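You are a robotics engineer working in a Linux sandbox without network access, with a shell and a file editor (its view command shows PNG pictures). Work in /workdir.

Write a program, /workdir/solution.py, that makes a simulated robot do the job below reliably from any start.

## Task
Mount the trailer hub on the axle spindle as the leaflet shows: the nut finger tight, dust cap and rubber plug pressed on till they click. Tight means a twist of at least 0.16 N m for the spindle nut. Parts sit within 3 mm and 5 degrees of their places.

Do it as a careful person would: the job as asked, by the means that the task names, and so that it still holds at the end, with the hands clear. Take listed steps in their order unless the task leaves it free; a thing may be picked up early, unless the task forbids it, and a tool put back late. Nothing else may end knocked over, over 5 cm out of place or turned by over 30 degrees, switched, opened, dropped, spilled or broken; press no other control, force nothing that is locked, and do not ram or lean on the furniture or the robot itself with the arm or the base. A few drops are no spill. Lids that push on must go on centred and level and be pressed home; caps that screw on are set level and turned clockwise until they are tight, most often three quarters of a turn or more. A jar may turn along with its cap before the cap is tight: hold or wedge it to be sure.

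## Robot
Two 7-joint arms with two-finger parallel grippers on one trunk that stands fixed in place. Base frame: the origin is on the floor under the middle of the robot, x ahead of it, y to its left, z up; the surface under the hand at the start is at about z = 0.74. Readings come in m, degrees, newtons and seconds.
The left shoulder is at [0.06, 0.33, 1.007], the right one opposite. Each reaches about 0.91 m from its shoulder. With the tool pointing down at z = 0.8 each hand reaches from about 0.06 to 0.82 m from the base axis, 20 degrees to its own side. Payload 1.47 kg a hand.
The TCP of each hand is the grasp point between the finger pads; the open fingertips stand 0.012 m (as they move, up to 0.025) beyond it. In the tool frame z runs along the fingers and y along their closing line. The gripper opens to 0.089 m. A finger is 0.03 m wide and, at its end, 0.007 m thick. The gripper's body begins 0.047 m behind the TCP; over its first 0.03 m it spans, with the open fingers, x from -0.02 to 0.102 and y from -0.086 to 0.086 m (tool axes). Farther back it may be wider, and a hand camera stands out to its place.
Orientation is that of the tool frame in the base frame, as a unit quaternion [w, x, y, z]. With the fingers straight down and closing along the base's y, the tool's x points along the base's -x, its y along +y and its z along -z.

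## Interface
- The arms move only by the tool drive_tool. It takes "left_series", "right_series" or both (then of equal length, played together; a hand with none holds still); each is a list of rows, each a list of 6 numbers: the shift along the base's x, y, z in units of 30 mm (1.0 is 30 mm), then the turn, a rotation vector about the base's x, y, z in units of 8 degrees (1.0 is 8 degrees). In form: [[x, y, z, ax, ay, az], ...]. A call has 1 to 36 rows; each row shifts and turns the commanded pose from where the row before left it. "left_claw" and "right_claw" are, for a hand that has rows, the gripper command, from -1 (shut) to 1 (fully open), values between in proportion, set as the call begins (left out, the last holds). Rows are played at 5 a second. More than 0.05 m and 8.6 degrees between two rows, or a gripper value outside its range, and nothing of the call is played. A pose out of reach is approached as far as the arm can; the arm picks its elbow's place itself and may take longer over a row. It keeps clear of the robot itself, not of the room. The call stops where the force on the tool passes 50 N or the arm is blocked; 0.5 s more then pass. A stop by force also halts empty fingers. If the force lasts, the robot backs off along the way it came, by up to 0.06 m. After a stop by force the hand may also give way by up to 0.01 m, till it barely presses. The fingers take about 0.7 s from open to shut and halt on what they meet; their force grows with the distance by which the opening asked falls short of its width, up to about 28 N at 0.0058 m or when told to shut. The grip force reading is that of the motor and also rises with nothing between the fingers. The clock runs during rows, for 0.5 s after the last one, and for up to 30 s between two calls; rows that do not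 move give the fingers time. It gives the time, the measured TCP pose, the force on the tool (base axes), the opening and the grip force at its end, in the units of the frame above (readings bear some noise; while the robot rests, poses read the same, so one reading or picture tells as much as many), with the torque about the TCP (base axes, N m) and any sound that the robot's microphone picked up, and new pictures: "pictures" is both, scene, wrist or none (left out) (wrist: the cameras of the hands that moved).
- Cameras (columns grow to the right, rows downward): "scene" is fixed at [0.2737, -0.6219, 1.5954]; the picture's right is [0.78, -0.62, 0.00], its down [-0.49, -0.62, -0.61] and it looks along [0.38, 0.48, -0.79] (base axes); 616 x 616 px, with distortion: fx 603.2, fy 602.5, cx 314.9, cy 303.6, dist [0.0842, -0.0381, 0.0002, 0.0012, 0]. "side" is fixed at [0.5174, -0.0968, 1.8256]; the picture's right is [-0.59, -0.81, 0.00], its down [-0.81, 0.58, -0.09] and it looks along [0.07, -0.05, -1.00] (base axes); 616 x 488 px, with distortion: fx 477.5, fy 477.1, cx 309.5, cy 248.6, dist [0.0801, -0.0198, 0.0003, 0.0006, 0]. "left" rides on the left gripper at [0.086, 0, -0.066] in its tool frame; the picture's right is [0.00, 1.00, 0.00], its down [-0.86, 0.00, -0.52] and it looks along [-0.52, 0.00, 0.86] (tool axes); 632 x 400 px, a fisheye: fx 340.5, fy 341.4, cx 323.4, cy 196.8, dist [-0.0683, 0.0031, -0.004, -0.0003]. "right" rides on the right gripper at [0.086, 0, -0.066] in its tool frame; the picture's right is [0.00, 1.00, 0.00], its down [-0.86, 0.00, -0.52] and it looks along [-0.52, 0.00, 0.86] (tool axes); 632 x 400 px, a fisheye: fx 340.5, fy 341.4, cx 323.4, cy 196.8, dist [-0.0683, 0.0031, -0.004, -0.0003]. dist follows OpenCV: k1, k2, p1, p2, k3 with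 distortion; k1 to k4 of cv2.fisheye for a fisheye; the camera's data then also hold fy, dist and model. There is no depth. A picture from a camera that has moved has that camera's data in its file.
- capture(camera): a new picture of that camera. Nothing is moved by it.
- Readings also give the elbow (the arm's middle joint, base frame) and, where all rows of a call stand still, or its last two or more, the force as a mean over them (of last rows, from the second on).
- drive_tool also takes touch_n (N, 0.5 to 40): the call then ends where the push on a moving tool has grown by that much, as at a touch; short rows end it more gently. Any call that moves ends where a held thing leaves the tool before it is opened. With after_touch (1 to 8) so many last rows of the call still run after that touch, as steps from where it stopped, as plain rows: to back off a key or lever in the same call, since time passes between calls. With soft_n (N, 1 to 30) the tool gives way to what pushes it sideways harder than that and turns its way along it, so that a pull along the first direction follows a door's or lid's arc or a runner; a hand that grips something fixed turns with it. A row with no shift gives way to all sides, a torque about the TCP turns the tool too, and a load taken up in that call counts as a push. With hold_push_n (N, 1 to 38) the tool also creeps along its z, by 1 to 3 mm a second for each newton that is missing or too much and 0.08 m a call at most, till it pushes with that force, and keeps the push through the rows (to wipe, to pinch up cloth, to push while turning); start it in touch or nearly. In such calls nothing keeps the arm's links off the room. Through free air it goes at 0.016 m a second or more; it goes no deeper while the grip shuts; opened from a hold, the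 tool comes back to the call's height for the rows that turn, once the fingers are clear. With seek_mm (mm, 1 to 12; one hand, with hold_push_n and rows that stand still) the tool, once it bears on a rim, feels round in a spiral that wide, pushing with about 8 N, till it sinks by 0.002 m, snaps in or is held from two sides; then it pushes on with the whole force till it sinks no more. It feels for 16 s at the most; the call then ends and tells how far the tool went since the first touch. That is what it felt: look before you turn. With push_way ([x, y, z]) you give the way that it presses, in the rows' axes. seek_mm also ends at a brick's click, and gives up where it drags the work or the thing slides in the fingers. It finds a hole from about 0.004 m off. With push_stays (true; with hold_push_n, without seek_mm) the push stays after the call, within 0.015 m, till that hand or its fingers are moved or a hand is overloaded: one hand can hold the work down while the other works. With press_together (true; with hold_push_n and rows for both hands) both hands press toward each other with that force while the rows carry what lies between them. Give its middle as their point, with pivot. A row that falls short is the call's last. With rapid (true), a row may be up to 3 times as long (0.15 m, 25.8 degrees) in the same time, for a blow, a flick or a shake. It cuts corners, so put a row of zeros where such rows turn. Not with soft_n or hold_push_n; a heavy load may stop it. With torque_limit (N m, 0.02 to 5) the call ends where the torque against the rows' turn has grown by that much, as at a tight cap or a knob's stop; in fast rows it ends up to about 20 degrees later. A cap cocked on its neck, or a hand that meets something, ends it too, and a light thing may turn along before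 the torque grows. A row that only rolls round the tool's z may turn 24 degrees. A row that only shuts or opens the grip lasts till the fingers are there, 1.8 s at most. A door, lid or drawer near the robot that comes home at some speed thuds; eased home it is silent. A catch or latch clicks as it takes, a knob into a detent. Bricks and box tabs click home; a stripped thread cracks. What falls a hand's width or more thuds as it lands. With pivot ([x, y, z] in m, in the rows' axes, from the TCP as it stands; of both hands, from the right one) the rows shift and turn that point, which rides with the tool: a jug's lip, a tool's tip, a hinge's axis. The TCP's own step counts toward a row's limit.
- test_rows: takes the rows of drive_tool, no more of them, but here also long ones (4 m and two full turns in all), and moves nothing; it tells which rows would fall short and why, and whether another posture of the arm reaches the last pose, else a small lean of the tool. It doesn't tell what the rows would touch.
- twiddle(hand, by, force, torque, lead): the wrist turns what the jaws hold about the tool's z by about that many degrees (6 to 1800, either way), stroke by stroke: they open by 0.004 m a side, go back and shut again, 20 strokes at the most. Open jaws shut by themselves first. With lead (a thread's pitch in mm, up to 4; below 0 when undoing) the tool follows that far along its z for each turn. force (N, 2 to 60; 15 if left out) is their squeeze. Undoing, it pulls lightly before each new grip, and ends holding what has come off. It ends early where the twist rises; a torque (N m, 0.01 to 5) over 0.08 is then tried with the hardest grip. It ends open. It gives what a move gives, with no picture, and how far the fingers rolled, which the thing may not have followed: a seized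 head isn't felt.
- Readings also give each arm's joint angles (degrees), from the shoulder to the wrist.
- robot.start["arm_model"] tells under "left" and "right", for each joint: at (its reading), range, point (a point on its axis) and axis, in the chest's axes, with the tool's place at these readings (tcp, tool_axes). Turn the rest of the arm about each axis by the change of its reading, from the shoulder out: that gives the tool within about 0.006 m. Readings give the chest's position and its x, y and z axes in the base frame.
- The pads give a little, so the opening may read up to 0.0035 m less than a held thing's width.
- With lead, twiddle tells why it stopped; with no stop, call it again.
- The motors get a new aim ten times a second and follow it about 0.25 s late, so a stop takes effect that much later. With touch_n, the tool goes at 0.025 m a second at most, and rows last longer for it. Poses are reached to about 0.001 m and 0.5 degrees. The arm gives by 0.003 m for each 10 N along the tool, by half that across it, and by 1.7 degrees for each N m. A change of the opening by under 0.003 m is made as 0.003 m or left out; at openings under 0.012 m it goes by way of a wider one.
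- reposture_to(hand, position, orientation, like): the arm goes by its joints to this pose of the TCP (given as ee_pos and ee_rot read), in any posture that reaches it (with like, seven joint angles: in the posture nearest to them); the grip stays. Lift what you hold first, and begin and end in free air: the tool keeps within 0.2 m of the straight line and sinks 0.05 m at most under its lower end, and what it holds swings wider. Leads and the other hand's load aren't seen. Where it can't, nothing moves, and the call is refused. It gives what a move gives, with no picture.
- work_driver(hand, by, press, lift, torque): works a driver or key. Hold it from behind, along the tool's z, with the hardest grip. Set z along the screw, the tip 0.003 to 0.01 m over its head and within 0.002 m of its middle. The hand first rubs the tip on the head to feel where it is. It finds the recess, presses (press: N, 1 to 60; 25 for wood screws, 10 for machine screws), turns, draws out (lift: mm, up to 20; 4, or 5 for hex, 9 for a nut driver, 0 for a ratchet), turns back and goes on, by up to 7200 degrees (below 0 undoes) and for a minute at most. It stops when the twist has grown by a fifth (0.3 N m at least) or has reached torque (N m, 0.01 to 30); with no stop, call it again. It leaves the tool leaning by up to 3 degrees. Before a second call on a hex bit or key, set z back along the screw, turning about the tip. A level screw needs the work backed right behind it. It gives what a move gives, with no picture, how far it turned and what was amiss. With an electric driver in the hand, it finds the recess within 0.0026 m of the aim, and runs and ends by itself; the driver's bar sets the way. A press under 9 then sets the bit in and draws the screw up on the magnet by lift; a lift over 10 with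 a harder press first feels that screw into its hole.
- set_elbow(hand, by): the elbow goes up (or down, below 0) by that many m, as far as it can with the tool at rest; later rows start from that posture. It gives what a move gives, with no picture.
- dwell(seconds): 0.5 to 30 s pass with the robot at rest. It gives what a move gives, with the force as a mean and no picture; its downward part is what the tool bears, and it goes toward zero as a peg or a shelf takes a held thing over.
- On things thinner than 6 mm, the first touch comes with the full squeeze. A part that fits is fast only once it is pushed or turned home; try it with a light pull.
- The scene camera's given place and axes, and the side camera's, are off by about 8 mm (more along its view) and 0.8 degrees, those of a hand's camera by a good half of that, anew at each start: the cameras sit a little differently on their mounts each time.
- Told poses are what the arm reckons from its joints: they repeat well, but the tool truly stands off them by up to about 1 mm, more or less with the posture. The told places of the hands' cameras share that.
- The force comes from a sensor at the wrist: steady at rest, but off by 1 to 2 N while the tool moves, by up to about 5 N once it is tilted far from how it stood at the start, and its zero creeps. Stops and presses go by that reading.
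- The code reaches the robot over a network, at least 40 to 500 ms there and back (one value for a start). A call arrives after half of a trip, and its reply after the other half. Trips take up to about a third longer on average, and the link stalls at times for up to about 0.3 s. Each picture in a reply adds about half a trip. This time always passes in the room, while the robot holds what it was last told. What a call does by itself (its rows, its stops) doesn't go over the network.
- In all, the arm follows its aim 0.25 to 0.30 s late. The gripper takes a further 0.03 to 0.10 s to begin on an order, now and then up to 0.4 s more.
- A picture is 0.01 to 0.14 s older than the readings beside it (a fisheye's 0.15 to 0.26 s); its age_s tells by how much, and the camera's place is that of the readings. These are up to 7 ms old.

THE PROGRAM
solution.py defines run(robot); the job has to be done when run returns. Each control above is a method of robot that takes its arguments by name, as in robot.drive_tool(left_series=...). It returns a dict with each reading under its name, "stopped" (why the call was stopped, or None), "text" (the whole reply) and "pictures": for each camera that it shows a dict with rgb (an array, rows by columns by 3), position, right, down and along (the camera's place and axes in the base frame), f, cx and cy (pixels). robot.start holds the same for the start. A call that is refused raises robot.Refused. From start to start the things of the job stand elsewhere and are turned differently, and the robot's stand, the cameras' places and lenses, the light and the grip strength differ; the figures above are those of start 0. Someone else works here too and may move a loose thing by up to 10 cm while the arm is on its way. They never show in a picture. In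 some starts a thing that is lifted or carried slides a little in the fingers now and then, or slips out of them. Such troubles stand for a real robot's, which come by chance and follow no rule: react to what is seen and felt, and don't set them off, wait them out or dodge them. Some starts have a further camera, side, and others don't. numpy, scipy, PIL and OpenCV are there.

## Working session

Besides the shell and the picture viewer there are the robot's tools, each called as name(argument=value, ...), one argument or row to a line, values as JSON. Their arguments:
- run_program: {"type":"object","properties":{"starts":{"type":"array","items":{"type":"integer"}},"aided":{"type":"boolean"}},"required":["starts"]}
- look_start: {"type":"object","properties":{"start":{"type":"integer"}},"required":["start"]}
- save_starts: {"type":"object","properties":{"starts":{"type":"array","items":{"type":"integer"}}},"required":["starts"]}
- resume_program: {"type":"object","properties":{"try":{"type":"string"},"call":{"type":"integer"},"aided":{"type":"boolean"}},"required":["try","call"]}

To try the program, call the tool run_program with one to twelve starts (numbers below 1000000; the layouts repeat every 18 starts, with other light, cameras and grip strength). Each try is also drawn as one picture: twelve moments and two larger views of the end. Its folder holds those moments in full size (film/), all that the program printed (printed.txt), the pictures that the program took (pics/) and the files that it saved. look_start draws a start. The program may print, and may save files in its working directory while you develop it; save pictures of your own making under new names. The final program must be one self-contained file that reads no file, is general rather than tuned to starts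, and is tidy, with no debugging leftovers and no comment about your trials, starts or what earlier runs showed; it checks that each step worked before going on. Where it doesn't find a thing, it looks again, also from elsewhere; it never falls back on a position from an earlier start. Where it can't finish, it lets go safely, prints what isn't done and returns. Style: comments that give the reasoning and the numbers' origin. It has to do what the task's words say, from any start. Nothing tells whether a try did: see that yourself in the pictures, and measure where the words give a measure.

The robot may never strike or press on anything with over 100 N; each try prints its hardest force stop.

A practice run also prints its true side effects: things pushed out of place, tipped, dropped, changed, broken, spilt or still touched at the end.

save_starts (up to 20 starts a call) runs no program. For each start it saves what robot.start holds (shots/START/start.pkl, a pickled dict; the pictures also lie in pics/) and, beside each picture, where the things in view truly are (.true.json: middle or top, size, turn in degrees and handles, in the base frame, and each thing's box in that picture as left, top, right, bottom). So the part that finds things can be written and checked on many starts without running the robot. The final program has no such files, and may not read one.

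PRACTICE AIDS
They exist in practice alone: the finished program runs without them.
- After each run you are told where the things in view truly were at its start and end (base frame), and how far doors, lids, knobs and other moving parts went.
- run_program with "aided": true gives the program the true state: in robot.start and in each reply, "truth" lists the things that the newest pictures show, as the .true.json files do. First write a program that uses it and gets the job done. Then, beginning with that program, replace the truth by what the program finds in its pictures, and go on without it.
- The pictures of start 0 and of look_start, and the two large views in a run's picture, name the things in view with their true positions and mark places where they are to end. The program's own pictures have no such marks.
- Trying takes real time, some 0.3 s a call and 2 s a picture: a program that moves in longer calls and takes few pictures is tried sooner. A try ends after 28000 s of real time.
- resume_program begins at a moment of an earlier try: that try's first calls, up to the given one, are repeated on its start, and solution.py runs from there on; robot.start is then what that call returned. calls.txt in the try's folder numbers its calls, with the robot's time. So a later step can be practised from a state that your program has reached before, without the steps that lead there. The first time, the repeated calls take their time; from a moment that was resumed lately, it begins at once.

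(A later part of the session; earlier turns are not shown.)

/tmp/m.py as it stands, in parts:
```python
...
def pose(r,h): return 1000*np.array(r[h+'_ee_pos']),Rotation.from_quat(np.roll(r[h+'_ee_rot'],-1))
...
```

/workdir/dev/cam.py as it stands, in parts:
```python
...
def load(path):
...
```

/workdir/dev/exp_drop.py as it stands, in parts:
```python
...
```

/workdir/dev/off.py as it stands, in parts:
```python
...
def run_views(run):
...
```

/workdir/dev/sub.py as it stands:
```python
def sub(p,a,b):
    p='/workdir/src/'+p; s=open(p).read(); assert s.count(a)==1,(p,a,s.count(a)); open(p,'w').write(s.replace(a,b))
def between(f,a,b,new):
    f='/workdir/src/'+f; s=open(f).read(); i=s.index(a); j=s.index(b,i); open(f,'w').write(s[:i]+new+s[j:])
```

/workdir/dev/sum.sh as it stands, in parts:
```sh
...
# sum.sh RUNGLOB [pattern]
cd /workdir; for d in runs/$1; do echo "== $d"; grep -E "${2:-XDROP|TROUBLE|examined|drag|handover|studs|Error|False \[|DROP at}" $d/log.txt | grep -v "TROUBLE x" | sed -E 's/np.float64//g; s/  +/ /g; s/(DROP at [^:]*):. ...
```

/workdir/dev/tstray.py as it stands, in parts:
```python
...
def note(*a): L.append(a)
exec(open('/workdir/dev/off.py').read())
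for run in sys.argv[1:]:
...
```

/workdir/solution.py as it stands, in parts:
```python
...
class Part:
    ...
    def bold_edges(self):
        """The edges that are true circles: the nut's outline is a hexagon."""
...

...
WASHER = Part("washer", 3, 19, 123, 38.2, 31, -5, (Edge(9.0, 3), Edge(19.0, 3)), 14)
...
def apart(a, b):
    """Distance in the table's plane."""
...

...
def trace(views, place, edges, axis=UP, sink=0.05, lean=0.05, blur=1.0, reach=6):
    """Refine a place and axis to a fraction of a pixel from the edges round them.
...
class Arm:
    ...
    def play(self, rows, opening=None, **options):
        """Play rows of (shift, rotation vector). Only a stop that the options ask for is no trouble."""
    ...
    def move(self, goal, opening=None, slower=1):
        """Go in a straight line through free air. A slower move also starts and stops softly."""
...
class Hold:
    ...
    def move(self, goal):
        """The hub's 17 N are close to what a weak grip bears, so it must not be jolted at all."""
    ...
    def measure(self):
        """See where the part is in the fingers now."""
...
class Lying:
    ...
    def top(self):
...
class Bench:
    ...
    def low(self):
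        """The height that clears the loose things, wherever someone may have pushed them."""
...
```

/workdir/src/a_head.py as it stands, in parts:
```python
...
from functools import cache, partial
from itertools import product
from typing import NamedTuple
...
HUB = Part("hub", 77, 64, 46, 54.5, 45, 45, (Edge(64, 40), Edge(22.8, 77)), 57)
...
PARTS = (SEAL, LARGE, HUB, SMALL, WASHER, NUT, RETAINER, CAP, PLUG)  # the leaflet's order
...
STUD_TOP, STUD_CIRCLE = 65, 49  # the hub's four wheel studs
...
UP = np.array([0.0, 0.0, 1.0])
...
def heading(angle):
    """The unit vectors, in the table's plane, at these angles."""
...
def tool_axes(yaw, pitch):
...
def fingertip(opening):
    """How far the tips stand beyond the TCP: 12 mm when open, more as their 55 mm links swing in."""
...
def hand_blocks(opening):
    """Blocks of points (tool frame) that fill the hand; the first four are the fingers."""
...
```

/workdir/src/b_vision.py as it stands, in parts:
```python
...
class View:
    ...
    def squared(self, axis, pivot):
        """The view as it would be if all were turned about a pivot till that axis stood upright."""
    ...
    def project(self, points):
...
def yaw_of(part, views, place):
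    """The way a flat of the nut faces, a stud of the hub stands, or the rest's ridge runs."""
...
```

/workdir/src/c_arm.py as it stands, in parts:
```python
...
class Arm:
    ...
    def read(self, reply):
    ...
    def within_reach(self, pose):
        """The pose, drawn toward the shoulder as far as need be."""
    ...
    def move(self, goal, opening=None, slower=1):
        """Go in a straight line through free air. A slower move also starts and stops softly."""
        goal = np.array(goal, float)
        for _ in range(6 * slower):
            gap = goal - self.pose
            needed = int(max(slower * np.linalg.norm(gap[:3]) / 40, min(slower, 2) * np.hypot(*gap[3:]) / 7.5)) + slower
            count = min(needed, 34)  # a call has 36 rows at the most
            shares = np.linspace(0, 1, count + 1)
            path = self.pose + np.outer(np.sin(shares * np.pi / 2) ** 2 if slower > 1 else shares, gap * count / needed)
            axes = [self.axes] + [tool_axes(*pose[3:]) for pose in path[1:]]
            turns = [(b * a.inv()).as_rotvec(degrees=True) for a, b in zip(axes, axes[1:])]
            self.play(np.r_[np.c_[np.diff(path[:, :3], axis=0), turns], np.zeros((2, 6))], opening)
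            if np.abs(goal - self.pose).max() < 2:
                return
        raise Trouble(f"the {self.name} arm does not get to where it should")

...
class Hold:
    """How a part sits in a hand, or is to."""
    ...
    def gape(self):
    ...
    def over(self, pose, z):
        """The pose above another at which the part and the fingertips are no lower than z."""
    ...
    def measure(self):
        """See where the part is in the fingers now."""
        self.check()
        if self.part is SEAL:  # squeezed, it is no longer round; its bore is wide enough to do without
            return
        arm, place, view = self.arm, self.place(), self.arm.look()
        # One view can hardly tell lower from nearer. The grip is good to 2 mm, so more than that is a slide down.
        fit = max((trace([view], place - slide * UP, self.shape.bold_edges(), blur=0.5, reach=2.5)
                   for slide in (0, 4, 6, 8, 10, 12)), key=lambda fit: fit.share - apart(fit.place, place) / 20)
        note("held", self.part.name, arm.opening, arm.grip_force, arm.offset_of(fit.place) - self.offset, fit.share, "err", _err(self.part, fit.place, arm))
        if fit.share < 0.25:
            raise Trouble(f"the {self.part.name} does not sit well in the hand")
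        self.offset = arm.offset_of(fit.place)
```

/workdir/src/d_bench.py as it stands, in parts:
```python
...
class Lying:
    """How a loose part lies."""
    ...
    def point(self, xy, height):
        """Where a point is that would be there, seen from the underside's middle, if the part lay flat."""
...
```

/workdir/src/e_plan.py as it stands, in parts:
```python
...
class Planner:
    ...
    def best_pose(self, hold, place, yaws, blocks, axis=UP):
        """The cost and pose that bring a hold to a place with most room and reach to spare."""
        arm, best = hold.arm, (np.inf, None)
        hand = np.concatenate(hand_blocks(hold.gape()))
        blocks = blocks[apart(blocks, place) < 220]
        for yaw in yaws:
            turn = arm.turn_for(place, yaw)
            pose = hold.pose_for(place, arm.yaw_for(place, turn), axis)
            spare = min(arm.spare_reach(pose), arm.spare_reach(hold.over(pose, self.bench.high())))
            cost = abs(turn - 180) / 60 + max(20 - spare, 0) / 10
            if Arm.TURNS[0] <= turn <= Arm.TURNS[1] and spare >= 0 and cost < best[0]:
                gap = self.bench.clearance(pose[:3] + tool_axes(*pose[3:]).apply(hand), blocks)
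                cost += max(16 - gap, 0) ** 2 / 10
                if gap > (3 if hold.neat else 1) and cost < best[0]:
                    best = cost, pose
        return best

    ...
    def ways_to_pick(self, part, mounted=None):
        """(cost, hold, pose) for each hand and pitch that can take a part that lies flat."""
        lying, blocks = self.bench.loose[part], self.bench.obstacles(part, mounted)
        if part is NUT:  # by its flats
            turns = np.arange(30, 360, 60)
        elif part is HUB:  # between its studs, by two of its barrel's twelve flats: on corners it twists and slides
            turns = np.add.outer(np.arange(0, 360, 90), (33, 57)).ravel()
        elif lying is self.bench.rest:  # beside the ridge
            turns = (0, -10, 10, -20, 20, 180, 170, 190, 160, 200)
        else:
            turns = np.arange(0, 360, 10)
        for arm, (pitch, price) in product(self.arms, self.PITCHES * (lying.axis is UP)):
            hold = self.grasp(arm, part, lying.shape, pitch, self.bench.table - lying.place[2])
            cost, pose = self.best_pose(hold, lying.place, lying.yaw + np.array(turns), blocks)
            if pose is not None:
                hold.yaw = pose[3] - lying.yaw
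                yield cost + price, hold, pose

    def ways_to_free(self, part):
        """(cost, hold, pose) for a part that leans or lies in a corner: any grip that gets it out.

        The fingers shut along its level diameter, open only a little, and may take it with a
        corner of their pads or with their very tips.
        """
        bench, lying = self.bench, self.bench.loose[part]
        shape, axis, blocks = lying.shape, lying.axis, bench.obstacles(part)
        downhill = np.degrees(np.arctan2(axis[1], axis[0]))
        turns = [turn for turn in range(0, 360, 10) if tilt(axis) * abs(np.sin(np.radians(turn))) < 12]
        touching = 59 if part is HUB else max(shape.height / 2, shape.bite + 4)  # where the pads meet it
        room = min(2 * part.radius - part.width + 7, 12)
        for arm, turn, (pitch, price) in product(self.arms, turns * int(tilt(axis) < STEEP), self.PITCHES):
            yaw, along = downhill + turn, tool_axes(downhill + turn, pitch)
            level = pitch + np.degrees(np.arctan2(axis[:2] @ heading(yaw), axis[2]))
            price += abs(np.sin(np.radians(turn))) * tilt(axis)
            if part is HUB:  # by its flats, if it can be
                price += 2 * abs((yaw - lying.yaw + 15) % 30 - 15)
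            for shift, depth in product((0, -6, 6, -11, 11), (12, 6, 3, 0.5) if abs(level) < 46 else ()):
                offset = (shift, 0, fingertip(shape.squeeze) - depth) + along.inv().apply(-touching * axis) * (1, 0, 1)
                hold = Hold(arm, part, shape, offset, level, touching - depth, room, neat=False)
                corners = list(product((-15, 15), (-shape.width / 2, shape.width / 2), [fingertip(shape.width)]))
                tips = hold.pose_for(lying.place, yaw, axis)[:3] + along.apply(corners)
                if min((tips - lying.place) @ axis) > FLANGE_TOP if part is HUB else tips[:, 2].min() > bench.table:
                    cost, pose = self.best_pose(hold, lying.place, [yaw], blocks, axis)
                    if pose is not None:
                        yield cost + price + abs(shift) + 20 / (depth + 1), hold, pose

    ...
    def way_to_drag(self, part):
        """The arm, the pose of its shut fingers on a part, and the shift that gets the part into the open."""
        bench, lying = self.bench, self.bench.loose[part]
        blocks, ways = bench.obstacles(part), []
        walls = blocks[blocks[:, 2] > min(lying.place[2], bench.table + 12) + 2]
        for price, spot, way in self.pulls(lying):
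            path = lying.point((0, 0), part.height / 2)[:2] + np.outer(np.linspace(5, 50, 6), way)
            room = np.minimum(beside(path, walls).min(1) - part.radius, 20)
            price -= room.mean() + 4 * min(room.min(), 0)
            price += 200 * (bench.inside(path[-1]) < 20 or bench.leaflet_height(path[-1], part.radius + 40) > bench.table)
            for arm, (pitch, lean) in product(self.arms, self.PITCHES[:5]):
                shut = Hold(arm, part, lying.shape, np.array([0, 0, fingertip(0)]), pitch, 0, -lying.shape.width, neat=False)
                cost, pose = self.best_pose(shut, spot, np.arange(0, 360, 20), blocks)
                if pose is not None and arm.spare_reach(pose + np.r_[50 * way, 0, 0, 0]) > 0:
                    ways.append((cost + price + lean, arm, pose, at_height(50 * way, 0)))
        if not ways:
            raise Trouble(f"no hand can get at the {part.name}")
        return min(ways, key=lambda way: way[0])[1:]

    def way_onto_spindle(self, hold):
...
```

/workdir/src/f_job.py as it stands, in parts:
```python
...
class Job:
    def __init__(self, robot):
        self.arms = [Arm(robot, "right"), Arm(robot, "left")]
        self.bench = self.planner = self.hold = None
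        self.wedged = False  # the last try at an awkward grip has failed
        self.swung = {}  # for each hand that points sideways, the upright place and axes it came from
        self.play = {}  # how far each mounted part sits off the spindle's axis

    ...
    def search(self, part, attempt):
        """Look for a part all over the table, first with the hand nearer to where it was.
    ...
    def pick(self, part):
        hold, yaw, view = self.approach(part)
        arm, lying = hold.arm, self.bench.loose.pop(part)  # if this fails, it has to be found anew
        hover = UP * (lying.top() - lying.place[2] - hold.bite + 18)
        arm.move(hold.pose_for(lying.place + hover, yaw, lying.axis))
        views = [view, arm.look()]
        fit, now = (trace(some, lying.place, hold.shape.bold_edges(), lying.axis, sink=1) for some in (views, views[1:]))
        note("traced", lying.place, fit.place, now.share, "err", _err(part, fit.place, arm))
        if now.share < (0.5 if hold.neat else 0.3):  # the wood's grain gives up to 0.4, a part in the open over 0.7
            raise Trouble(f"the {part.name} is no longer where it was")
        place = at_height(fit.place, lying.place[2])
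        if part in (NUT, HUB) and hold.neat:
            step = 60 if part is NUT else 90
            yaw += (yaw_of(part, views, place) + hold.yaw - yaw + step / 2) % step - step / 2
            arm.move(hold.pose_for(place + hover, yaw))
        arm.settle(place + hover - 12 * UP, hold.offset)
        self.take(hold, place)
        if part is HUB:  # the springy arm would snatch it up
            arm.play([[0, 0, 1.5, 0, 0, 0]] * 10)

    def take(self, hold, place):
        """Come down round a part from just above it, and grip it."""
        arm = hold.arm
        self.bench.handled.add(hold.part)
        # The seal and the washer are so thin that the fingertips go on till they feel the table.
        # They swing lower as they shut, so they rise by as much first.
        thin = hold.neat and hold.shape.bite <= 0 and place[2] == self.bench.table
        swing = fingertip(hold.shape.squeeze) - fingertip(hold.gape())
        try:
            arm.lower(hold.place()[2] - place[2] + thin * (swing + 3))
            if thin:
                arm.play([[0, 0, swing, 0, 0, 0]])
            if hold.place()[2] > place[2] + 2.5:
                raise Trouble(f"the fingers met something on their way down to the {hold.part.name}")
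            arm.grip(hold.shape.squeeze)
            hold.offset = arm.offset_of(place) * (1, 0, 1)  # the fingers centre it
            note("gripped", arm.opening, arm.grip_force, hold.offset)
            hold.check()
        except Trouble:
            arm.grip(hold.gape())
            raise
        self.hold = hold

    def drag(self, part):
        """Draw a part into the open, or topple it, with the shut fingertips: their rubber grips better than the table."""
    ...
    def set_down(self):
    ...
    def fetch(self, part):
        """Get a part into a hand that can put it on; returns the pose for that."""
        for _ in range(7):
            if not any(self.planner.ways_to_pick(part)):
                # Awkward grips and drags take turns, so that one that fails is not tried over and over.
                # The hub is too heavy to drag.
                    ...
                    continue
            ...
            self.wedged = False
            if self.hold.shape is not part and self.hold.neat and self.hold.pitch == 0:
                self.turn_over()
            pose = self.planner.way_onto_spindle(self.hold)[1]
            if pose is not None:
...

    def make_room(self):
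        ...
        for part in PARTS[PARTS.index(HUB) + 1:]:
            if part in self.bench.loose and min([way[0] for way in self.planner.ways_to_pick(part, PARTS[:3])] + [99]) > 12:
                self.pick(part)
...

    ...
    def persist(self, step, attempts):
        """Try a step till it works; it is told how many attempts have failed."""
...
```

```bash
cd /workdir; python3 - <<'E'
import sys; sys.path[:0]=['/workdir/dev']
from sub import *
sub('c_arm.py','''            axes = [self.axes] + [tool_axes(*pose[3:]) for pose in path[1:]]
''','''            path[1:-1] = np.reshape([self.within_reach(pose) for pose in path[1:-1]], (-1, 5))  # a turn swings the wrist out
            axes = [self.axes] + [tool_axes(*pose[3:]) for pose in path[1:]]
''')
sub('e_plan.py','''        hand = np.concatenate(hand_blocks(hold.gape()))
''','''        hand = np.concatenate(hand_blocks(hold.gape()) + hand_blocks(min(hold.gape(), hold.shape.width))[:2])
''')
sub('e_plan.py','''            cost, pose = self.best_pose(hold, lying.place, lying.yaw + np.array(turns), blocks)
            if pose is not None:
''','''            cost, pose = self.best_pose(hold, lying.place, lying.yaw + np.array(turns), blocks)
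            if pose is not None and hold.bite < part.height - 1.5:  # leaning fingers would miss a washer on the table
''')
sub('e_plan.py','''    def ways_to_free(self, part):''','''    def cramped(self, part, mounted=None):
        """Whether a part cannot be had with fingers that are about upright and have some room round them."""
        return all(cost > 12 for cost, _, _ in self.ways_to_pick(part, mounted))

    def ways_to_free(self, part):''')
sub('e_plan.py','''else tips[:, 2].min() > bench.table:''','''else tips[:, 2].min() > bench.table + 1:''')
sub('e_plan.py','''                shut = Hold(arm, part, lying.shape, np.array([0, 0, fingertip(0)]), pitch, 0, -lying.shape.width, neat=False)
''','''                lowest = np.array([12 * np.sign(pitch), 0, fingertip(0)])
                shut = Hold(arm, part, lying.shape, lowest, pitch, 0, -lying.shape.width, neat=False)
''')
sub('f_job.py','''        self.wedged = False  # the last try at an awkward grip has failed
''','''        self.awkward = None  # the part on which an awkward grip was tried last
''')
sub('f_job.py','''        hover = UP * (lying.top()''','''        self.awkward = None if hold.neat and abs(hold.pitch) < 15 else part
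        hover = UP * (lying.top()''')
between('f_job.py','''        for _ in range(7):
            if not any(self.planner.ways_to_pick(part)):''','''            if self.hold.shape is not part and self.hold.neat''','''        planner = self.planner
        for _ in range(7):
            # Awkward grips and drags take turns, so that one that fails is not tried over and over.
            # The hub is too heavy to drag.
            if planner.cramped(part) and (part is self.awkward and part is not HUB
                                          or not any(chain(planner.ways_to_pick(part), planner.ways_to_free(part)))):
                self.awkward = None
                self.drag(part)
                continue
            self.pick(part)
''')
sub('f_job.py','''            pose = self.planner.way_onto_spindle(self.hold)[1]''','''            pose = planner.way_onto_spindle(self.hold)[1]''')
sub('f_job.py','''min([way[0] for way in self.planner.ways_to_pick(part, PARTS[:3])] + [99]) > 12:''','''self.planner.cramped(part, PARTS[:3]):''')
sub('a_head.py','from itertools import product','from itertools import chain, product')
E
dev/build.sh; cat dev/exp_drop.py >> solution.py
```

```text
1690 solution.py
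```

run_program(
  starts=[131,136,137,142],
  aided=true,
)

```text
start 131: the program ran to its end; ended at 1098 s after 470 calls; force stops 0; side effects: none; picture: runs/030_start131/film.png
truly, at the start (base frame, m): grease seal middle [0.445, -0.435, 0.744], turned -138.0 degrees; large bearing middle [0.444, 0.071, 0.748], turned 151.0 degrees; trailer hub middle [0.604, 0.121, 0.778], turned -128.0 degrees; small bearing middle [0.635, -0.234, 0.747], turned -20.0 degrees; thrust washer middle [0.586, -0.355, 0.762], turned -104.0 degrees; nut retainer middle [0.465, -0.539, 0.745], turned 152.0 degrees; spindle nut middle [0.438, 0.31, 0.747], turned 27.0 degrees; dust cap middle [0.439, -0.254, 0.76], turned 34.0 degrees; grease plug middle [0.608, -0.013, 0.746], turned 58.0 degrees
truly, at the end (base frame, m): grease seal middle [0.51, -0.13, 0.789], turned -74.0 degrees; large bearing middle [0.51, -0.13, 0.802], turned -7.0 degrees; trailer hub middle [0.488, -0.035, 0.784], turned 156.0 degrees; small bearing middle [0.635, -0.234, 0.747], turned -20.0 degrees; thrust washer middle [0.586, -0.355, 0.762], turned -104.0 degrees; nut retainer middle [0.465, -0.539, 0.745], turned 152.0 degrees; spindle nut middle [0.438, 0.31, 0.747], turned 27.0 degrees; dust cap middle [0.439, -0.254, 0.76], turned 34.0 degrees; grease plug middle [0.608, -0.013, 0.746], turned 58.0 degrees; washer rest middle [0.586, -0.355, 0.75], turned -104.0 degrees
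Not done, as the fingers met something on their way down to the hub. Still to be mounted: hub, small bearing, washer, nut, nut retainer, dust cap, rubber plug
470 calls; ['87 TROUBLE x', '164 TROUBLE x', '252 TROUBLE x', '287 TROUBLE the fingers met something on their way down to the hub', '323 TROUBLE the fingers met something on their way down to the hub', '359 TROUBLE the fingers met something on their way down to the hub']

start 136: the program ran to its end; ended at 1513 s after 670 calls; force stops 0; side effects: hb outer was dropped, not set down; hb hub was dropped, not set down; hb inner was dropped, not set down; picture: runs/030_start136/film.png
truly, at the start (base frame, m): grease seal middle [0.792, -0.439, 0.744], turned 32.0 degrees; large bearing middle [0.507, 0.197, 0.748], turned -173.0 degrees; trailer hub middle [0.509, -0.138, 0.778], turned 96.0 degrees; small bearing middle [0.461, -0.314, 0.747], turned -83.0 degrees; thrust washer middle [0.663, -0.201, 0.762], turned -81.0 degrees; nut retainer middle [0.618, -0.292, 0.745], turned 37.0 degrees; spindle nut middle [0.513, 0.304, 0.747], turned -158.0 degrees; dust cap middle [0.509, -0.466, 0.76], turned -6.0 degrees; grease plug middle [0.491, 0.404, 0.746], turned -86.0 degrees
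truly, at the end (base frame, m): grease seal middle [0.66, -0.03, 0.789], turned 149.0 degrees; large bearing middle [0.66, -0.03, 0.802], turned 137.0 degrees; trailer hub middle [0.661, -0.03, 0.824], turned -86.0 degrees; small bearing middle [0.66, -0.03, 0.855], turned -16.0 degrees; thrust washer middle [0.545, -0.204, 0.741], turned 13.0 degrees; nut retainer middle [0.618, -0.292, 0.745], turned 37.0 degrees; spindle nut middle [0.513, 0.304, 0.747], turned -158.0 degrees; dust cap middle [0.509, -0.466, 0.76], turned -6.0 degrees; grease plug middle [0.491, 0.404, 0.746], turned -86.0 degrees
Not done, as the washer is not in the hand. Still to be mounted: washer, nut, nut retainer, dust cap, rubber plug
670 calls; ['97 TROUBLE x', '189 TROUBLE x', '284 TROUBLE x', '352 TROUBLE x', '419 TROUBLE x', '478 TROUBLE the washer is not in the hand']

start 137: the program ran to its end; ended at 1990 s after 919 calls; force stops 0; side effects: none; picture: runs/030_start137/film.png
truly, at the start (base frame, m): grease seal middle [0.693, -0.182, 0.744], turned -16.0 degrees; large bearing middle [0.566, 0.352, 0.748], turned -165.0 degrees; trailer hub middle [0.477, 0.201, 0.778], turned 90.0 degrees; small bearing middle [0.614, -0.349, 0.747], turned 132.0 degrees; thrust washer middle [0.537, -0.157, 0.762], turned -85.0 degrees; nut retainer middle [0.615, -0.091, 0.745], turned -84.0 degrees; spindle nut middle [0.521, -0.072, 0.747], turned 166.0 degrees; dust cap middle [0.408, -0.184, 0.76], turned 117.0 degrees; grease plug middle [0.497, 0.085, 0.746], turned -134.0 degrees
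truly, at the end (base frame, m): grease seal middle [0.61, 0.02, 0.789], turned 145.0 degrees; large bearing middle [0.61, 0.02, 0.802], turned -34.0 degrees; trailer hub middle [0.61, 0.02, 0.824], turned 94.0 degrees; small bearing middle [0.61, 0.02, 0.855], turned -136.0 degrees; thrust washer middle [0.61, 0.021, 0.864], turned -60.0 degrees; nut retainer middle [0.61, 0.02, 0.878], turned -1.0 degrees; spindle nut middle [0.61, 0.02, 0.874], turned -132.0 degrees; dust cap middle [0.61, 0.02, 0.877], turned -169.0 degrees; grease plug middle [0.61, 0.02, 0.901], turned 19.0 degrees; washer rest middle [0.537, -0.162, 0.75], turned -80.0 degrees
All parts are mounted.
919 calls; ['89 TROUBLE x', '169 TROUBLE x', '265 TROUBLE x', '334 TROUBLE x', '426 TROUBLE x', '488 TROUBLE the washer is not in the hand']

start 142: the program ran to its end; ended at 1292 s after 523 calls; force stops 0; side effects: hb hub on the floor; picture: runs/030_start142/film.png
truly, at the start (base frame, m): grease seal middle [0.531, -0.372, 0.744], turned -59.0 degrees; large bearing middle [0.505, 0.132, 0.748], turned -38.0 degrees; trailer hub middle [0.433, -0.121, 0.778], turned 14.0 degrees; small bearing middle [0.461, -0.61, 0.747], turned -49.0 degrees; thrust washer middle [0.714, -0.391, 0.762], turned -77.0 degrees; nut retainer middle [0.651, -0.524, 0.745], turned -99.0 degrees; spindle nut middle [0.596, -0.017, 0.747], turned -158.0 degrees; dust cap middle [0.448, -0.477, 0.76], turned 166.0 degrees; grease plug middle [0.676, -0.047, 0.746], turned 105.0 degrees; washer rest middle [0.714, -0.391, 0.75], turned -77.0 degrees; leaflet middle [0.843, -0.05, 0.873], turned -98.0 degrees
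truly, at the end (base frame, m): 
Not done, as the hub is not seen on the spindle. Still to be mounted: hub, small bearing, washer, nut, nut retainer, dust cap, rubber plug
523 calls; ['73 TROUBLE x', '166 TROUBLE x', '266 TROUBLE x', '312 TROUBLE the hub is not seen on the spindle', '351 TROUBLE the hub is not seen on the spindle', '397 TROUBLE the hub is not seen on the spindle']
```

```bash
cd /workdir; grep -nE "^ *(4[1-9][0-9]|5[0-4][0-9]) " runs/030_start136/log.txt | grep -v -E "stray|pose|silh|seen|ease" | sed -E 's/np.float64//g; s/  +/ /g' | cut -c1-220 | head -24; echo; grep -nE "^ *(4[2-9][0-9]|5[0-9][0-9]|6[0-9][0-9]) " runs/030_start137/log.txt | grep -v -E "stray|pose|silh|seen|ease" | sed -E 's/np.float64//g; s/  +/ /g' | cut -c1-220 | head -30
```

```text
114:413 gripped 37.90 16.90 [ 0.18 0. 19.55]
115:419 XDROP washer r 143 z 61 spindle [660.25 -30.25] -> [ 663. -168. 753.] t0
116:419 TROUBLE x
122:444 examined washer True [ 663.37 -167.46 753.94] 1.53 true [ 663. -168. 753.] t0
123:444 choose washer right [ 663.41 -167.45 775.56 -257.28 0. ] False [ 0.01 0. 23.11] 0.52
124:448 traced [ 663.41 -167.47 752.44] [ 663.5 -167.43 752.02] 0.98 err [-0.4 -0.6 -0.5] t0
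125:454 gripped 37.90 16.50 [-0.38 0. 23.76]
126:454 spot [ 540.58 -209.85 763.5 -165. 0.52]
129:466 examined washer True [ 541.64 -208.73 741.25] 0.00 true [ 541. -210. 741.] t0
130:466 choose washer right [ 541.64 -208.73 764.36 -166. 0. ] True [ 0. 0. 24.61] 0
131:470 traced [ 541.14 -208.23 739.75] [ 540.93 -208.45 739.3 ] 0.97 err [ 0.3 -1.5 0.2] t0
132:477 gripped 30.80 0.10 [-1.95 0. 27.64]
133:478 TROUBLE the washer is not in the hand
137:502 examined washer True [ 541.66 -207.35 741.25] 0.00 true [ 541. -208. 741.] t0
138:502 choose washer right [ 541.66 -207.35 764.36 -168. 0. ] True [ 0. 0. 24.61] 0
139:506 traced [ 541.16 -206.85 739.75] [ 541.08 -207.24 739.37] 0.97 err [ 0.2 -0.7 0.1] t0
140:513 gripped 31.20 0.10 [-1.71 -0. 27.85]
141:514 TROUBLE the washer is not in the hand
145:538 examined washer True [ 542.51 -203.72 741.25] 0.00 true [ 542. -205. 741.] t0
146:538 choose washer right [ 542.51 -203.72 764.36 -164. 0. ] True [ 0. 0. 24.61] 0
147:542 traced [ 542.01 -203.22 739.75] [ 542.42 -203.51 739.68] 0.98 err [ 0.8 -1.3 -0.2] t0
148:549 gripped 30.80 0.00 [-1.52 0. 27.74]

114:426 XDROP washer r 108 z 77 spindle [610.25 19.75] -> [570. -81. 741.] t0
115:426 TROUBLE x
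122:457 examined washer True [570.39 -79.94 741.19] 0.00 true [570. -81. 741.] t0
123:457 drag washer left [579.89 -83.23 768.66 60. 10. ] [ 25. -43.3 0. ]
128:472 examined washer True [ 592.33 -118.56 741.19] 0.00 true [ 593. -120. 741.] t0
129:472 choose washer right [ 586.69 -120.61 765.3 -160. 0. ] False [ 6. 0. 25.61] 0.00
133:476 choose washer right [ 591.83 -119.06 764.3 -162. 0. ] True [ 0. 0. 24.61] 0
134:480 traced [ 592.33 -118.56 739.69] [ 592.05 -119.08 739.05] 0.96 err [-0.6 -1.2 0.4] t0
135:487 gripped 31.30 0.60 [-1.58 0. 27.51]
136:488 TROUBLE the washer is not in the hand
140:512 examined washer True [ 593.71 -119.84 741.19] 0.00 true [ 594. -121. 741.] t0
141:512 choose washer right [ 593.71 -119.84 764.3 -164. 0. ] True [ 0. 0. 24.61] 0
142:516 traced [ 593.21 -120.34 739.69] [ 593.39 -119.91 738.89] 1.00 err [-0.3 -1.2 0.6] t0
143:523 gripped 38.10 24.90 [-0.18 0. 24.71]
144:528 held washer 38.10 24.90 [ 0.66 -0.07 -0. ] 0.71 err [ 0.4 -0.1 0.2] t0
145:532 settled [ -0.47 0.02 153.15]
146:533 lowered [ -0.06 0.78 123.25] [-0.3 0.2 1. ]
147:539 inspect washer [0.15 0.07 0.84] 1.68 0.52 0.32147866 err [-0.2 0.4 -0.7] t0
148:539 choose nut left [520.21 -71.34 768.68 75.69 0. ] True [ 0. 0. 28.99] 0
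149:544 traced [520.71 -71.84 739.69] [520.73 -72.88 741.81] 1.00 err [ 0.9 0. -2.3] t0
150:551 gripped 26.70 26.90 [-0.12 0. 29.41]
151: 555 [play<grip] heard: thud
153:559 XDROP nut r 106 z 110 spindle [610.25 19.75] -> [ 459. -172. 747.] t0
154:559 TROUBLE x
158:583 examined nut True [ 458.29 -172.13 747.19] 0.00 true [ 459. -172. 747.] t0
159:583 choose nut right [ 458.29 -172.13 768.68 -186.56 0. ] True [ 0. 0. 28.99] 0
162:589 traced [ 458.79 -171.63 739.69] [ 458.7 -171.98 740.33] 1.00 err [-0.3 0. -0.8] t0
163:596 gripped 27.30 27.40 [-0.19 0. 28.81]
164:601 held nut 27.30 26.90 [ 0.13 -0.11 -0. ] 0.93 err [ 0.2 -0.3 0.5] t0
165:605 settled [ -0.15 0.01 153.45]
```

```bash
cd /workdir; grep -nE "^ *(2[5-9][0-9]|3[0-6][0-9]) " runs/030_start131/log.txt | grep -v -E "stray|silh|seen|ease" | sed -E 's/np.float64//g; s/  +/ /g' | cut -c1-300 | head -24; grep -m1 "spindle right" runs/030_start131/log.txt;  grep XDROP runs/030_start142/log.txt | cut -c1-200
```

```text
72:252 XDROP hub r 46 z 164 spindle [ 508.75 -130.75] -> [490. -36. 784.] t11
73:252 TROUBLE x
76:276 pose hub [489.78 -35.47 739.86] [(True, 0.43, array([488.86, -44.25, 746.64]), 11, 0.84), (False, 0.28, array([488.92, -44.7 , 745.48]), 12, 0.54), (True, 0.26, array([487.88, -39.96, 749.69]), 5, 0.42)]
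77:276 examined hub True [488.81 -36.72 784.4 ] 11.28 true [490. -36. 784.] t11
78:276 choose hub left [483.14 -39.52 821.82 140.35 0. ] False [ 7.42 0. 75.18] 7.31
79:281 traced [488.86 -44.25 746.64] [489.72 -43.44 747.19] 0.83 err [ 4.5 5.9 -1.7] t11
80:287 TROUBLE the fingers met something on their way down to the hub
83:312 pose hub [489.14 -35.86 739.86] [(True, 0.42, array([488.9 , -44.17, 745.95]), 11, 0.84), (False, 0.35, array([488.92, -44.62, 744.57]), 12, 0.52), (True, 0.29, array([488.35, -38.56, 749.35]), 3, 0.39)]
84:312 examined hub True [488.87 -36.69 783.72] 11.20 true [489. -36. 784.] t11
85:312 choose hub left [483.24 -39.46 821.15 140.25 0. ] False [ 7.37 0. 75.19] 7.25
86:317 traced [488.9 -44.17 745.95] [489.61 -43.38 747.28] 0.82 err [ 5.2 5.3 -1.8] t11
87:323 TROUBLE the fingers met something on their way down to the hub
92:348 pose hub [489.26 -35.39 739.86] [(True, 0.44, array([488.27, -43.91, 746.73]), 11, 0.76), (False, 0.31, array([488.3 , -44.09, 745.33]), 11, 0.52)]
93:348 examined hub True [488.16 -36.41 784.49] 11.23 true [489. -36. 784.] t11
94:348 choose hub left [482.54 -39.24 821.91 140.87 0. ] False [ 7.39 0. 75.19] 7.28
95:353 traced [488.27 -43.91 746.73] [489.03 -42.98 746.46] 0.82 err [ 4.4 5.4 -0.9] t11
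96:359 TROUBLE the fingers met something on their way down to the hub
67 spindle right [ 508.75 -130.75  739.86] [ 509.17 -130.92  739.54] [-0.2  -0.07 -0.04] [0.05 0.02 0.01] 0.82
73 XDROP grease seal r 68 z 157 spindle [ 608.75 -179.75] -> [ 586. -252.  753.] t160
166 XDROP large bearing r 126 z 93 spindle [ 608.75 -179.75] -> None
266 XDROP hub r 106 z 137 spindle [ 608.75 -179.75] -> None
```

```bash
cd /workdir; python3 - <<'E'
import pickle,numpy as np
np.set_printoptions(precision=2,suppress=True,linewidth=200)
for run,rs in (('030_start136',[(470,477),(506,513)]),('030_start137',[(480,487),(516,523)])):
    C=pickle.load(open(f'runs/{run}/calls.pkl','rb'))
    for a,b in rs:
        for n,nm,who,kw,r in C:
            if a<=n<=b and nm!='capture': print(n,who[1:3],1000*np.array(r['right_ee_pos']),r['right_contact_force'],r['right_grip_width'],(np.sum(kw['right_series'],0)[:3]*30),len(kw['right_series']),str(r['stopped'])[:60])
        print()
E
```

```text
471 ['play', 'settle'] [ 540.6 -208.5  781.4] [0.4, 1.1, 0.0] 0.056 [-0.08  0.08 -2.86] 1 None
472 ['play', 'settle'] [ 540.7 -208.6  779.9] [0.2, 1.0, -0.4] 0.056 [ 0.11  0.04 -2.32] 1 None
473 ['play', 'settle'] [ 540.9 -208.7  775.4] [0.1, 1.1, -0.4] 0.056 [ 0.04  0.06 -3.68] 1 None
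474 ['play', 'settle'] [ 540.5 -207.6  773.8] [0.6, 1.2, -0.4] 0.056 [-0.02  0.07 -2.04] 1 None
475 ['play', 'lower'] [ 540.6 -207.5  762.1] [0.2, 1.1, 0.3] 0.056 [  0.     0.   -15.48] 6 stopped in row 6 (right hand): the force on the tool changed
476 ['play', 'take'] [ 541.  -208.1  764.8] [0.0, 1.1, -0.3] 0.056 [0.   0.   3.04] 1 None
477 ['play', 'grip'] [ 542.5 -207.6  767.4] [-0.1, 0.6, 4.6] 0.0308 [0. 0. 0.] 2 None

507 ['play', 'settle'] [ 540.8 -207.5  782.3] [0.7, 1.1, 0.0] 0.056 [ 0.22  0.22 -2.96] 1 None
508 ['play', 'settle'] [ 541.4 -206.4  779.4] [0.7, 1.2, -0.1] 0.056 [ 0.16  0.16 -3.02] 1 None
509 ['play', 'settle'] [ 541.3 -206.8  776.5] [0.4, 1.0, 0.1] 0.056 [-0.09 -0.26 -3.08] 1 None
510 ['play', 'settle'] [ 541.3 -207.3  773.3] [0.5, 1.2, -0.2] 0.056 [-0.04 -0.1  -3.14] 1 None
511 ['play', 'lower'] [ 541.6 -207.2  761.7] [0.3, 0.9, 0.4] 0.056 [  0.     0.   -14.98] 5 stopped in row 5 (right hand): the force on the tool changed
512 ['play', 'take'] [ 541.5 -207.1  765.1] [0.8, 0.9, -0.1] 0.056 [0.   0.   3.04] 1 None
513 ['play', 'grip'] [ 542.7 -206.9  767.6] [0.7, 1.1, 5.0] 0.0312 [0. 0. 0.] 2 None

481 ['play', 'settle'] [ 592.2 -118.9  782.6] [0.0, 0.2, 0.2] 0.0564 [-0.37 -0.74 -3.05] 1 None
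482 ['play', 'settle'] [ 592.1 -118.9  779.2] [-0.2, 0.2, 0.4] 0.0564 [-0.09 -0.02 -3.2 ] 1 None
483 ['play', 'settle'] [ 592.5 -118.8  775.9] [0.0, 0.1, 0.5] 0.0564 [-0.02 -0.01 -2.85] 1 None
484 ['play', 'settle'] [ 592.4 -118.8  773.5] [-0.1, 0.1, 0.2] 0.0564 [-0.12 -0.03 -2.6 ] 1 None
485 ['play', 'lower'] [ 592.4 -118.8  761.6] [0.1, -0.1, 0.8] 0.0564 [  0.     0.   -15.24] 6 stopped in row 6 (right hand): the force on the tool changed
486 ['play', 'take'] [ 592.5 -118.6  764.6] [-0.3, 0.0, 0.4] 0.0564 [0.   0.   3.04] 1 None
487 ['play', 'grip'] [ 593.2 -117.8  767.2] [0.4, 0.7, 4.6] 0.0313 [0. 0. 0.] 2 None

517 ['play', 'settle'] [ 594.2 -120.3  782. ] [0.3, 0.5, 0.5] 0.0559 [ 0.89  0.89 -2.87] 1 None
518 ['play', 'settle'] [ 593.1 -118.8  779. ] [0.0, 0.2, 0.4] 0.0559 [-0.41  0.2  -2.95] 1 None
519 ['play', 'settle'] [ 592.9 -119.9  776.7] [-0.2, 0.1, 0.0] 0.0559 [ 0.1  -0.37 -2.82] 1 None
520 ['play', 'settle'] [ 593.2 -119.6  773.4] [0.1, 0.2, 0.4] 0.0559 [ 0.12 -0.   -3.4 ] 1 None
521 ['play', 'lower'] [ 593.7 -119.1  761.6] [-0.2, 0.2, 1.0] 0.0559 [  0.     0.   -15.14] 6 stopped in row 6 (right hand): the force on the tool changed
522 ['play', 'take'] [ 593.3 -119.2  764.5] [-0.1, 0.0, 0.4] 0.0559 [0.   0.   3.04] 1 None
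523 ['play', 'grip'] [ 593.4 -119.3  764.4] [-0.2, 0.2, 0.3] 0.0381 [0. 0. 0.] 2 None
```

```bash
cd /workdir; cat > /tmp/a.py <<'E'
def note(*a): pass
exec(open('/workdir/dev/off.py').read())
calls,W,get=run_views('030_start131')
for n,nm,who,kw,r in calls:
    if 277<=n<=287 and nm!='capture': print(n,who[1:3],1000*np.array(r['left_ee_pos']),r['left_contact_force'],r['left_moment'],r['left_grip_width'],(np.sum(kw.get('left_series',[[0]*6]),0)[:3]*30),str(r['stopped'])[:60])
ks=[k for k in W if 270<=k<=287]; print(ks)
print([t for t in calls[ks[-1]-1][4]['truth'] if 'hub' in t['name']])
place=np.array([488.86,-44.25,746.64]); c=np.array([488.81,-36.72,784.4]); axis=(c-place)/np.linalg.norm(c-place)
V=[get(k) for k in ks]
yaw=yaw_of(HUB,[v.squared(axis,place) for v in V[:3]],place); print(yaw)
ly=Lying(place,yaw,HUB,axis); ims=[]
for v in V[-2:]:
    im=v.rgb.copy()
    for xy in STUD_CIRCLE*heading(yaw+np.arange(0,360,90)):
        cv2.circle(im,tuple(v.project(ly.point(xy,65)).astype(int).tolist()),4,(255,0,0),1)
    ims.append(im)
cv2.imwrite('v/a.png',np.hstack(ims)[...,::-1])
E
python3 /tmp/a.py
```

```text
277 ['play', 'move'] [ 339.1  439.8 1040.3] [-0.1, 0.4, 0.2] [-0.06, -0.01, 0.0] 0.0888 [0 0 0] None
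278 ['play', 'move'] [483.2 -40.6 987.2] [0.0, 0.4, 0.4] [-0.06, 0.0, -0.01] 0.0669 [ 144.24 -479.42  -52.83] None
280 ['play', 'move'] [483.5 -38.6 868.3] [-0.1, 0.5, 0.3] [-0.08, -0.01, -0.01] 0.0669 [  -0.06    1.08 -119.  ] None
282 ['play', 'settle'] [483.5 -38.8 865.2] [0.1, 0.1, 0.4] [-0.02, 0.01, -0.01] 0.0669 [ 0.61  0.17 -3.03] None
283 ['play', 'settle'] [484.8 -38.9 862.6] [-0.4, 0.3, 0.6] [-0.05, -0.06, 0.0] 0.0669 [ 0.38  0.16 -2.94] None
284 ['play', 'settle'] [484.8 -38.1 859.2] [0.1, 0.4, 0.2] [-0.08, 0.02, -0.01] 0.0669 [-0.23  0.16 -3.38] None
285 ['play', 'settle'] [483.4 -38.2 855.9] [0.0, 0.4, 0.1] [-0.08, 0.0, -0.01] 0.0669 [-0.17 -0.08 -3.01] None
286 ['play', 'lower'] [484.4 -37.3 836.7] [0.8, 2.0, -0.2] [-0.11, -0.02, -0.01] 0.0672 [  0.     0.   -34.07] stopped in row 9 (left hand): the force on the tool changed 
287 ['play', 'grip'] [484.8 -37.9 838. ] [0.8, 2.6, 0.4] [-0.09, -0.07, 0.01] 0.0672 [0. 0. 0.] None
[272, 274, 276, 279, 281]
[{'name': 'trailer hub', 'centre': [0.49, -0.036, 0.784], 'size': [0.128, 0.128, 0.077], 'yaw': 153.0, 'tilt': 11, 'foot_top_z': [0.73, 0.839]}]
19.39936962283294
```

View /workdir/v/a.png

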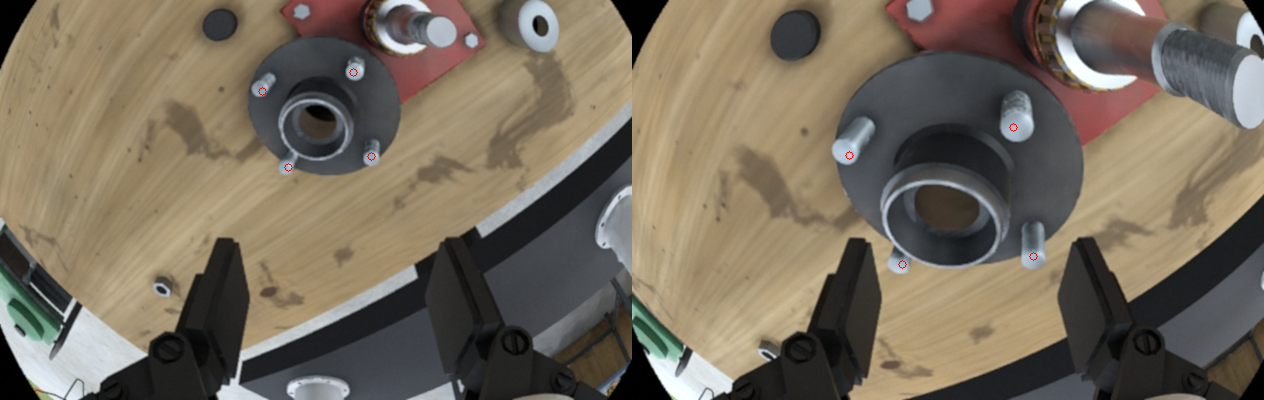

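```bash
cd /workdir; python3 - <<'E'
import sys; sys.path[:0]=['/workdir/dev']
from sub import *
sub('e_plan.py',''' + along.inv().apply(-touching * axis) * (1, 0, 1)''',''' + along.inv().apply(-touching * axis)''')
sub('f_job.py','''        # They swing lower as they shut, so they rise by as much first.
''','''        # They swing lower as they shut, so they rise by as much first; by 2 mm less for
        # the washer, which they ride over unless they scrape the table.
''')
sub('f_job.py','''                arm.play([[0, 0, swing, 0, 0, 0]])''','''                arm.play([[0, 0, swing - 2 * (hold.part is WASHER), 0, 0, 0]])''')
E
cat > dev/exp_washer.py <<'E'

def _exp(robot):
    job = Job(robot); job.persist(job.survey, 3)
    def once(attempt):
        if job.hold: job.set_down()
        if WASHER in job.bench.loose or job.search(WASHER, attempt):
            job.pick(WASHER); job.hold.move(job.hold.over(job.hold.arm.pose, job.bench.low())); job.hold.measure(); job.set_down()
    for k in range(8): job.persist(once, 3)
E
dev/build.sh; cat dev/exp_washer.py >> solution.py
```

```text
1691 solution.py
```

run_program(
  starts=[136,137],
  aided=true,
)

```text
start 136: the program ran to its end; ended at 647 s after 321 calls; force stops 0; side effects: none; picture: runs/031_start136/film.png
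truly, at the start (base frame, m): grease seal middle [0.792, -0.439, 0.744], turned 32.0 degrees; large bearing middle [0.507, 0.197, 0.748], turned -173.0 degrees; trailer hub middle [0.509, -0.138, 0.778], turned 96.0 degrees; small bearing middle [0.461, -0.314, 0.747], turned -83.0 degrees; thrust washer middle [0.663, -0.201, 0.762], turned -81.0 degrees; nut retainer middle [0.618, -0.292, 0.745], turned 37.0 degrees; spindle nut middle [0.513, 0.304, 0.747], turned -158.0 degrees; dust cap middle [0.509, -0.466, 0.76], turned -6.0 degrees; grease plug middle [0.491, 0.404, 0.746], turned -86.0 degrees
truly, at the end (base frame, m): grease seal middle [0.792, -0.439, 0.744], turned 32.0 degrees; large bearing middle [0.507, 0.197, 0.748], turned -173.0 degrees; trailer hub middle [0.509, -0.138, 0.778], turned 96.0 degrees; small bearing middle [0.461, -0.314, 0.747], turned -83.0 degrees; thrust washer middle [0.679, -0.391, 0.741], turned -12.0 degrees; nut retainer middle [0.618, -0.292, 0.745], turned 37.0 degrees; spindle nut middle [0.513, 0.304, 0.747], turned -158.0 degrees; dust cap middle [0.509, -0.466, 0.76], turned -6.0 degrees; grease plug middle [0.491, 0.404, 0.746], turned -86.0 degrees; washer rest middle [0.663, -0.201, 0.75], turned -81.0 degrees; leaflet middle [0.984, -0.098, 0.873], turned -86.0 degrees
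321 calls; ['83 TROUBLE the washer is no longer where it was', '144 TROUBLE a part slipped out of the right hand', '277 TROUBLE a part slipped out of the right hand']

start 137: the program ran to its end; ended at 372 s after 219 calls; force stops 0; side effects: none; picture: runs/031_start137/film.png
truly, at the start (base frame, m): grease seal middle [0.693, -0.182, 0.744], turned -16.0 degrees; large bearing middle [0.566, 0.352, 0.748], turned -165.0 degrees; trailer hub middle [0.477, 0.201, 0.778], turned 90.0 degrees; small bearing middle [0.614, -0.349, 0.747], turned 132.0 degrees; thrust washer middle [0.537, -0.157, 0.762], turned -85.0 degrees; nut retainer middle [0.615, -0.091, 0.745], turned -84.0 degrees; spindle nut middle [0.521, -0.072, 0.747], turned 166.0 degrees; dust cap middle [0.408, -0.184, 0.76], turned 117.0 degrees; grease plug middle [0.497, 0.085, 0.746], turned -134.0 degrees
truly, at the end (base frame, m): grease seal middle [0.693, -0.182, 0.744], turned -16.0 degrees; large bearing middle [0.566, 0.352, 0.748], turned -165.0 degrees; trailer hub middle [0.477, 0.201, 0.778], turned 90.0 degrees; small bearing middle [0.614, -0.349, 0.747], turned 132.0 degrees; thrust washer middle [0.5, -0.291, 0.741], turned -145.0 degrees; nut retainer middle [0.615, -0.091, 0.745], turned -84.0 degrees; spindle nut middle [0.521, -0.072, 0.747], turned 166.0 degrees; dust cap middle [0.408, -0.184, 0.76], turned 117.0 degrees; grease plug middle [0.497, 0.085, 0.746], turned -134.0 degrees; washer rest middle [0.537, -0.157, 0.75], turned -85.0 degrees
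219 calls; []
```

```bash
cd /workdir; grep -hE "gripped|TROUBLE|held" runs/031_start13[67]/log.txt | sed -E 's/np.float64//g; s/  +/ /g' | cut -c1-120
```

```text
71 gripped 37.90 16.30 [-0.03 -0. 20.23]
73 held washer 37.90 16.70 [ 0.69 -0.85 -0.01] 0.67 err [ 0.4 -0.7 -0.5] t0
83 TROUBLE the washer is no longer where it was
117 gripped 37.20 16.60 [-0.27 0. 24.73]
120 held washer 37.20 16.80 [ 0.43 -0.69 0. ] 0.64 err [ 1.2 -1.2 0.5] t0
137 gripped 37.20 16.80 [-0.45 0. 24.42]
139 held washer 37.20 17.00 [ 1.44 -0.43 0. ] 0.59 err [ 2.3 -0.7 0.2] t0
 143 [play<lower] stopped in row 24 (right hand): the held thing left the tool; the commanded pose is now the measured o
144 TROUBLE a part slipped out of the right hand
179 gripped 37.20 16.10 [-0.3 -0. 24.83]
181 held washer 37.20 16.50 [-0.16 -0.91 -0.01] 0.66 err [ 1.3 -0.9 0.4] t0
198 gripped 37.90 16.60 [-0.79 0. 24.82]
200 held washer 37.90 16.80 [ 0.97 -0.65 0. ] 0.63 err [ 1.2 -1.2 0.6] t0
217 gripped 37.20 16.80 [-0.84 -0. 24.82]
220 held washer 37.20 16.40 [ 0.51 -1.11 0. ] 0.62 err [ 0.9 -0.9 0.9] t0
237 gripped 37.20 16.50 [-0.44 0. 24.62]
239 held washer 37.20 16.60 [ 1.47 -0.73 0. ] 0.63 err [ 1.2 -0.6 0.7] t0
256 gripped 37.90 18.20 [-0.66 0. 24.53]
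258 held washer 37.90 18.30 [ 1.3 -1.37 -0.01] 0.62 err [ 1.5 -1.7 0.4] t0
275 gripped 37.20 16.80 [-1.13 0. 24.72]
 276 [play<move] stopped in row 8 (right hand): the held thing left the tool; the commanded pose is now the measured one
277 TROUBLE a part slipped out of the right hand
312 gripped 37.20 16.70 [-0.84 -0. 24.82]
315 held washer 37.20 16.40 [ 0.69 -0.45 0. ] 0.66 err [ 1.3 -0.9 0.5] t0
78 gripped 37.30 18.90 [-0.32 -0. 19.38]
80 held washer 37.30 19.40 [-0.99 -0.32 0. ] 0.76 err [ 0.5 -0.5 0.5] t0
97 gripped 38.10 24.70 [-0.54 0. 24.38]
99 held washer 38.10 24.10 [ 0.65 -0.88 -0. ] 0.67 err [ 0.3 -0.9 0.1] t0
116 gripped 37.50 22.00 [-0.6 0. 24.78]
118 held washer 37.50 22.10 [-0.34 -0.79 0. ] 0.66 err [ 0.1 -1.2 0.4] t1
135 gripped 37.50 22.10 [-1.01 -0. 24.48]
137 held washer 37.50 22.10 [ 1.41 -0.87 0.01] 0.62 err [ 1. -1.3 0.4] t0
154 gripped 36.70 19.10 [-1.05 -0. 24.57]
156 held washer 36.70 16.60 [ 0.46 -0.64 0.01] 0.63 err [ 0.5 -0.5 0.6] t0
173 gripped 37.50 22.00 [-0.88 0. 24.28]
175 held washer 37.50 22.00 [ 1.21 -0.72 0. ] 0.67 err [ 1. -0.3 -0.2] t0
192 gripped 37.50 22.30 [-1.29 0. 24.28]
194 held washer 37.50 22.00 [-1.86 -0.65 4. ] 0.66 err [-2.2 -0.8 4.6] t0
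211 gripped 37.50 22.20 [-0.72 -0. 24.58]
213 held washer 37.50 22.30 [ 1.1 -0.43 0. ] 0.65 err [ 0.7 -1.1 0.4] t0
```

```bash
cd /workdir; python3 - <<'E'
import sys; sys.path[:0]=['/workdir/dev']
from sub import *
sub('c_arm.py','''        fit = max((trace([view], place - slide * UP, self.shape.bold_edges(), blur=0.5, reach=2.5)
                   for slide in (0, 4, 6, 8, 10, 12)), key=lambda fit: fit.share - apart(fit.place, place) / 20)
''','''        slides = [0] + [slide for slide in (4, 6, 8, 10, 12) if slide < self.part.height - self.bite]
        fit = max((trace([view], place - slide * UP, self.shape.bold_edges(), blur=0.5, reach=2.5) for slide in slides),
                  key=lambda fit: fit.share - apart(fit.place, place) / 20)
''')
E
dev/build.sh; cat dev/exp_drop.py >> solution.py
```

```text
1692 solution.py
```

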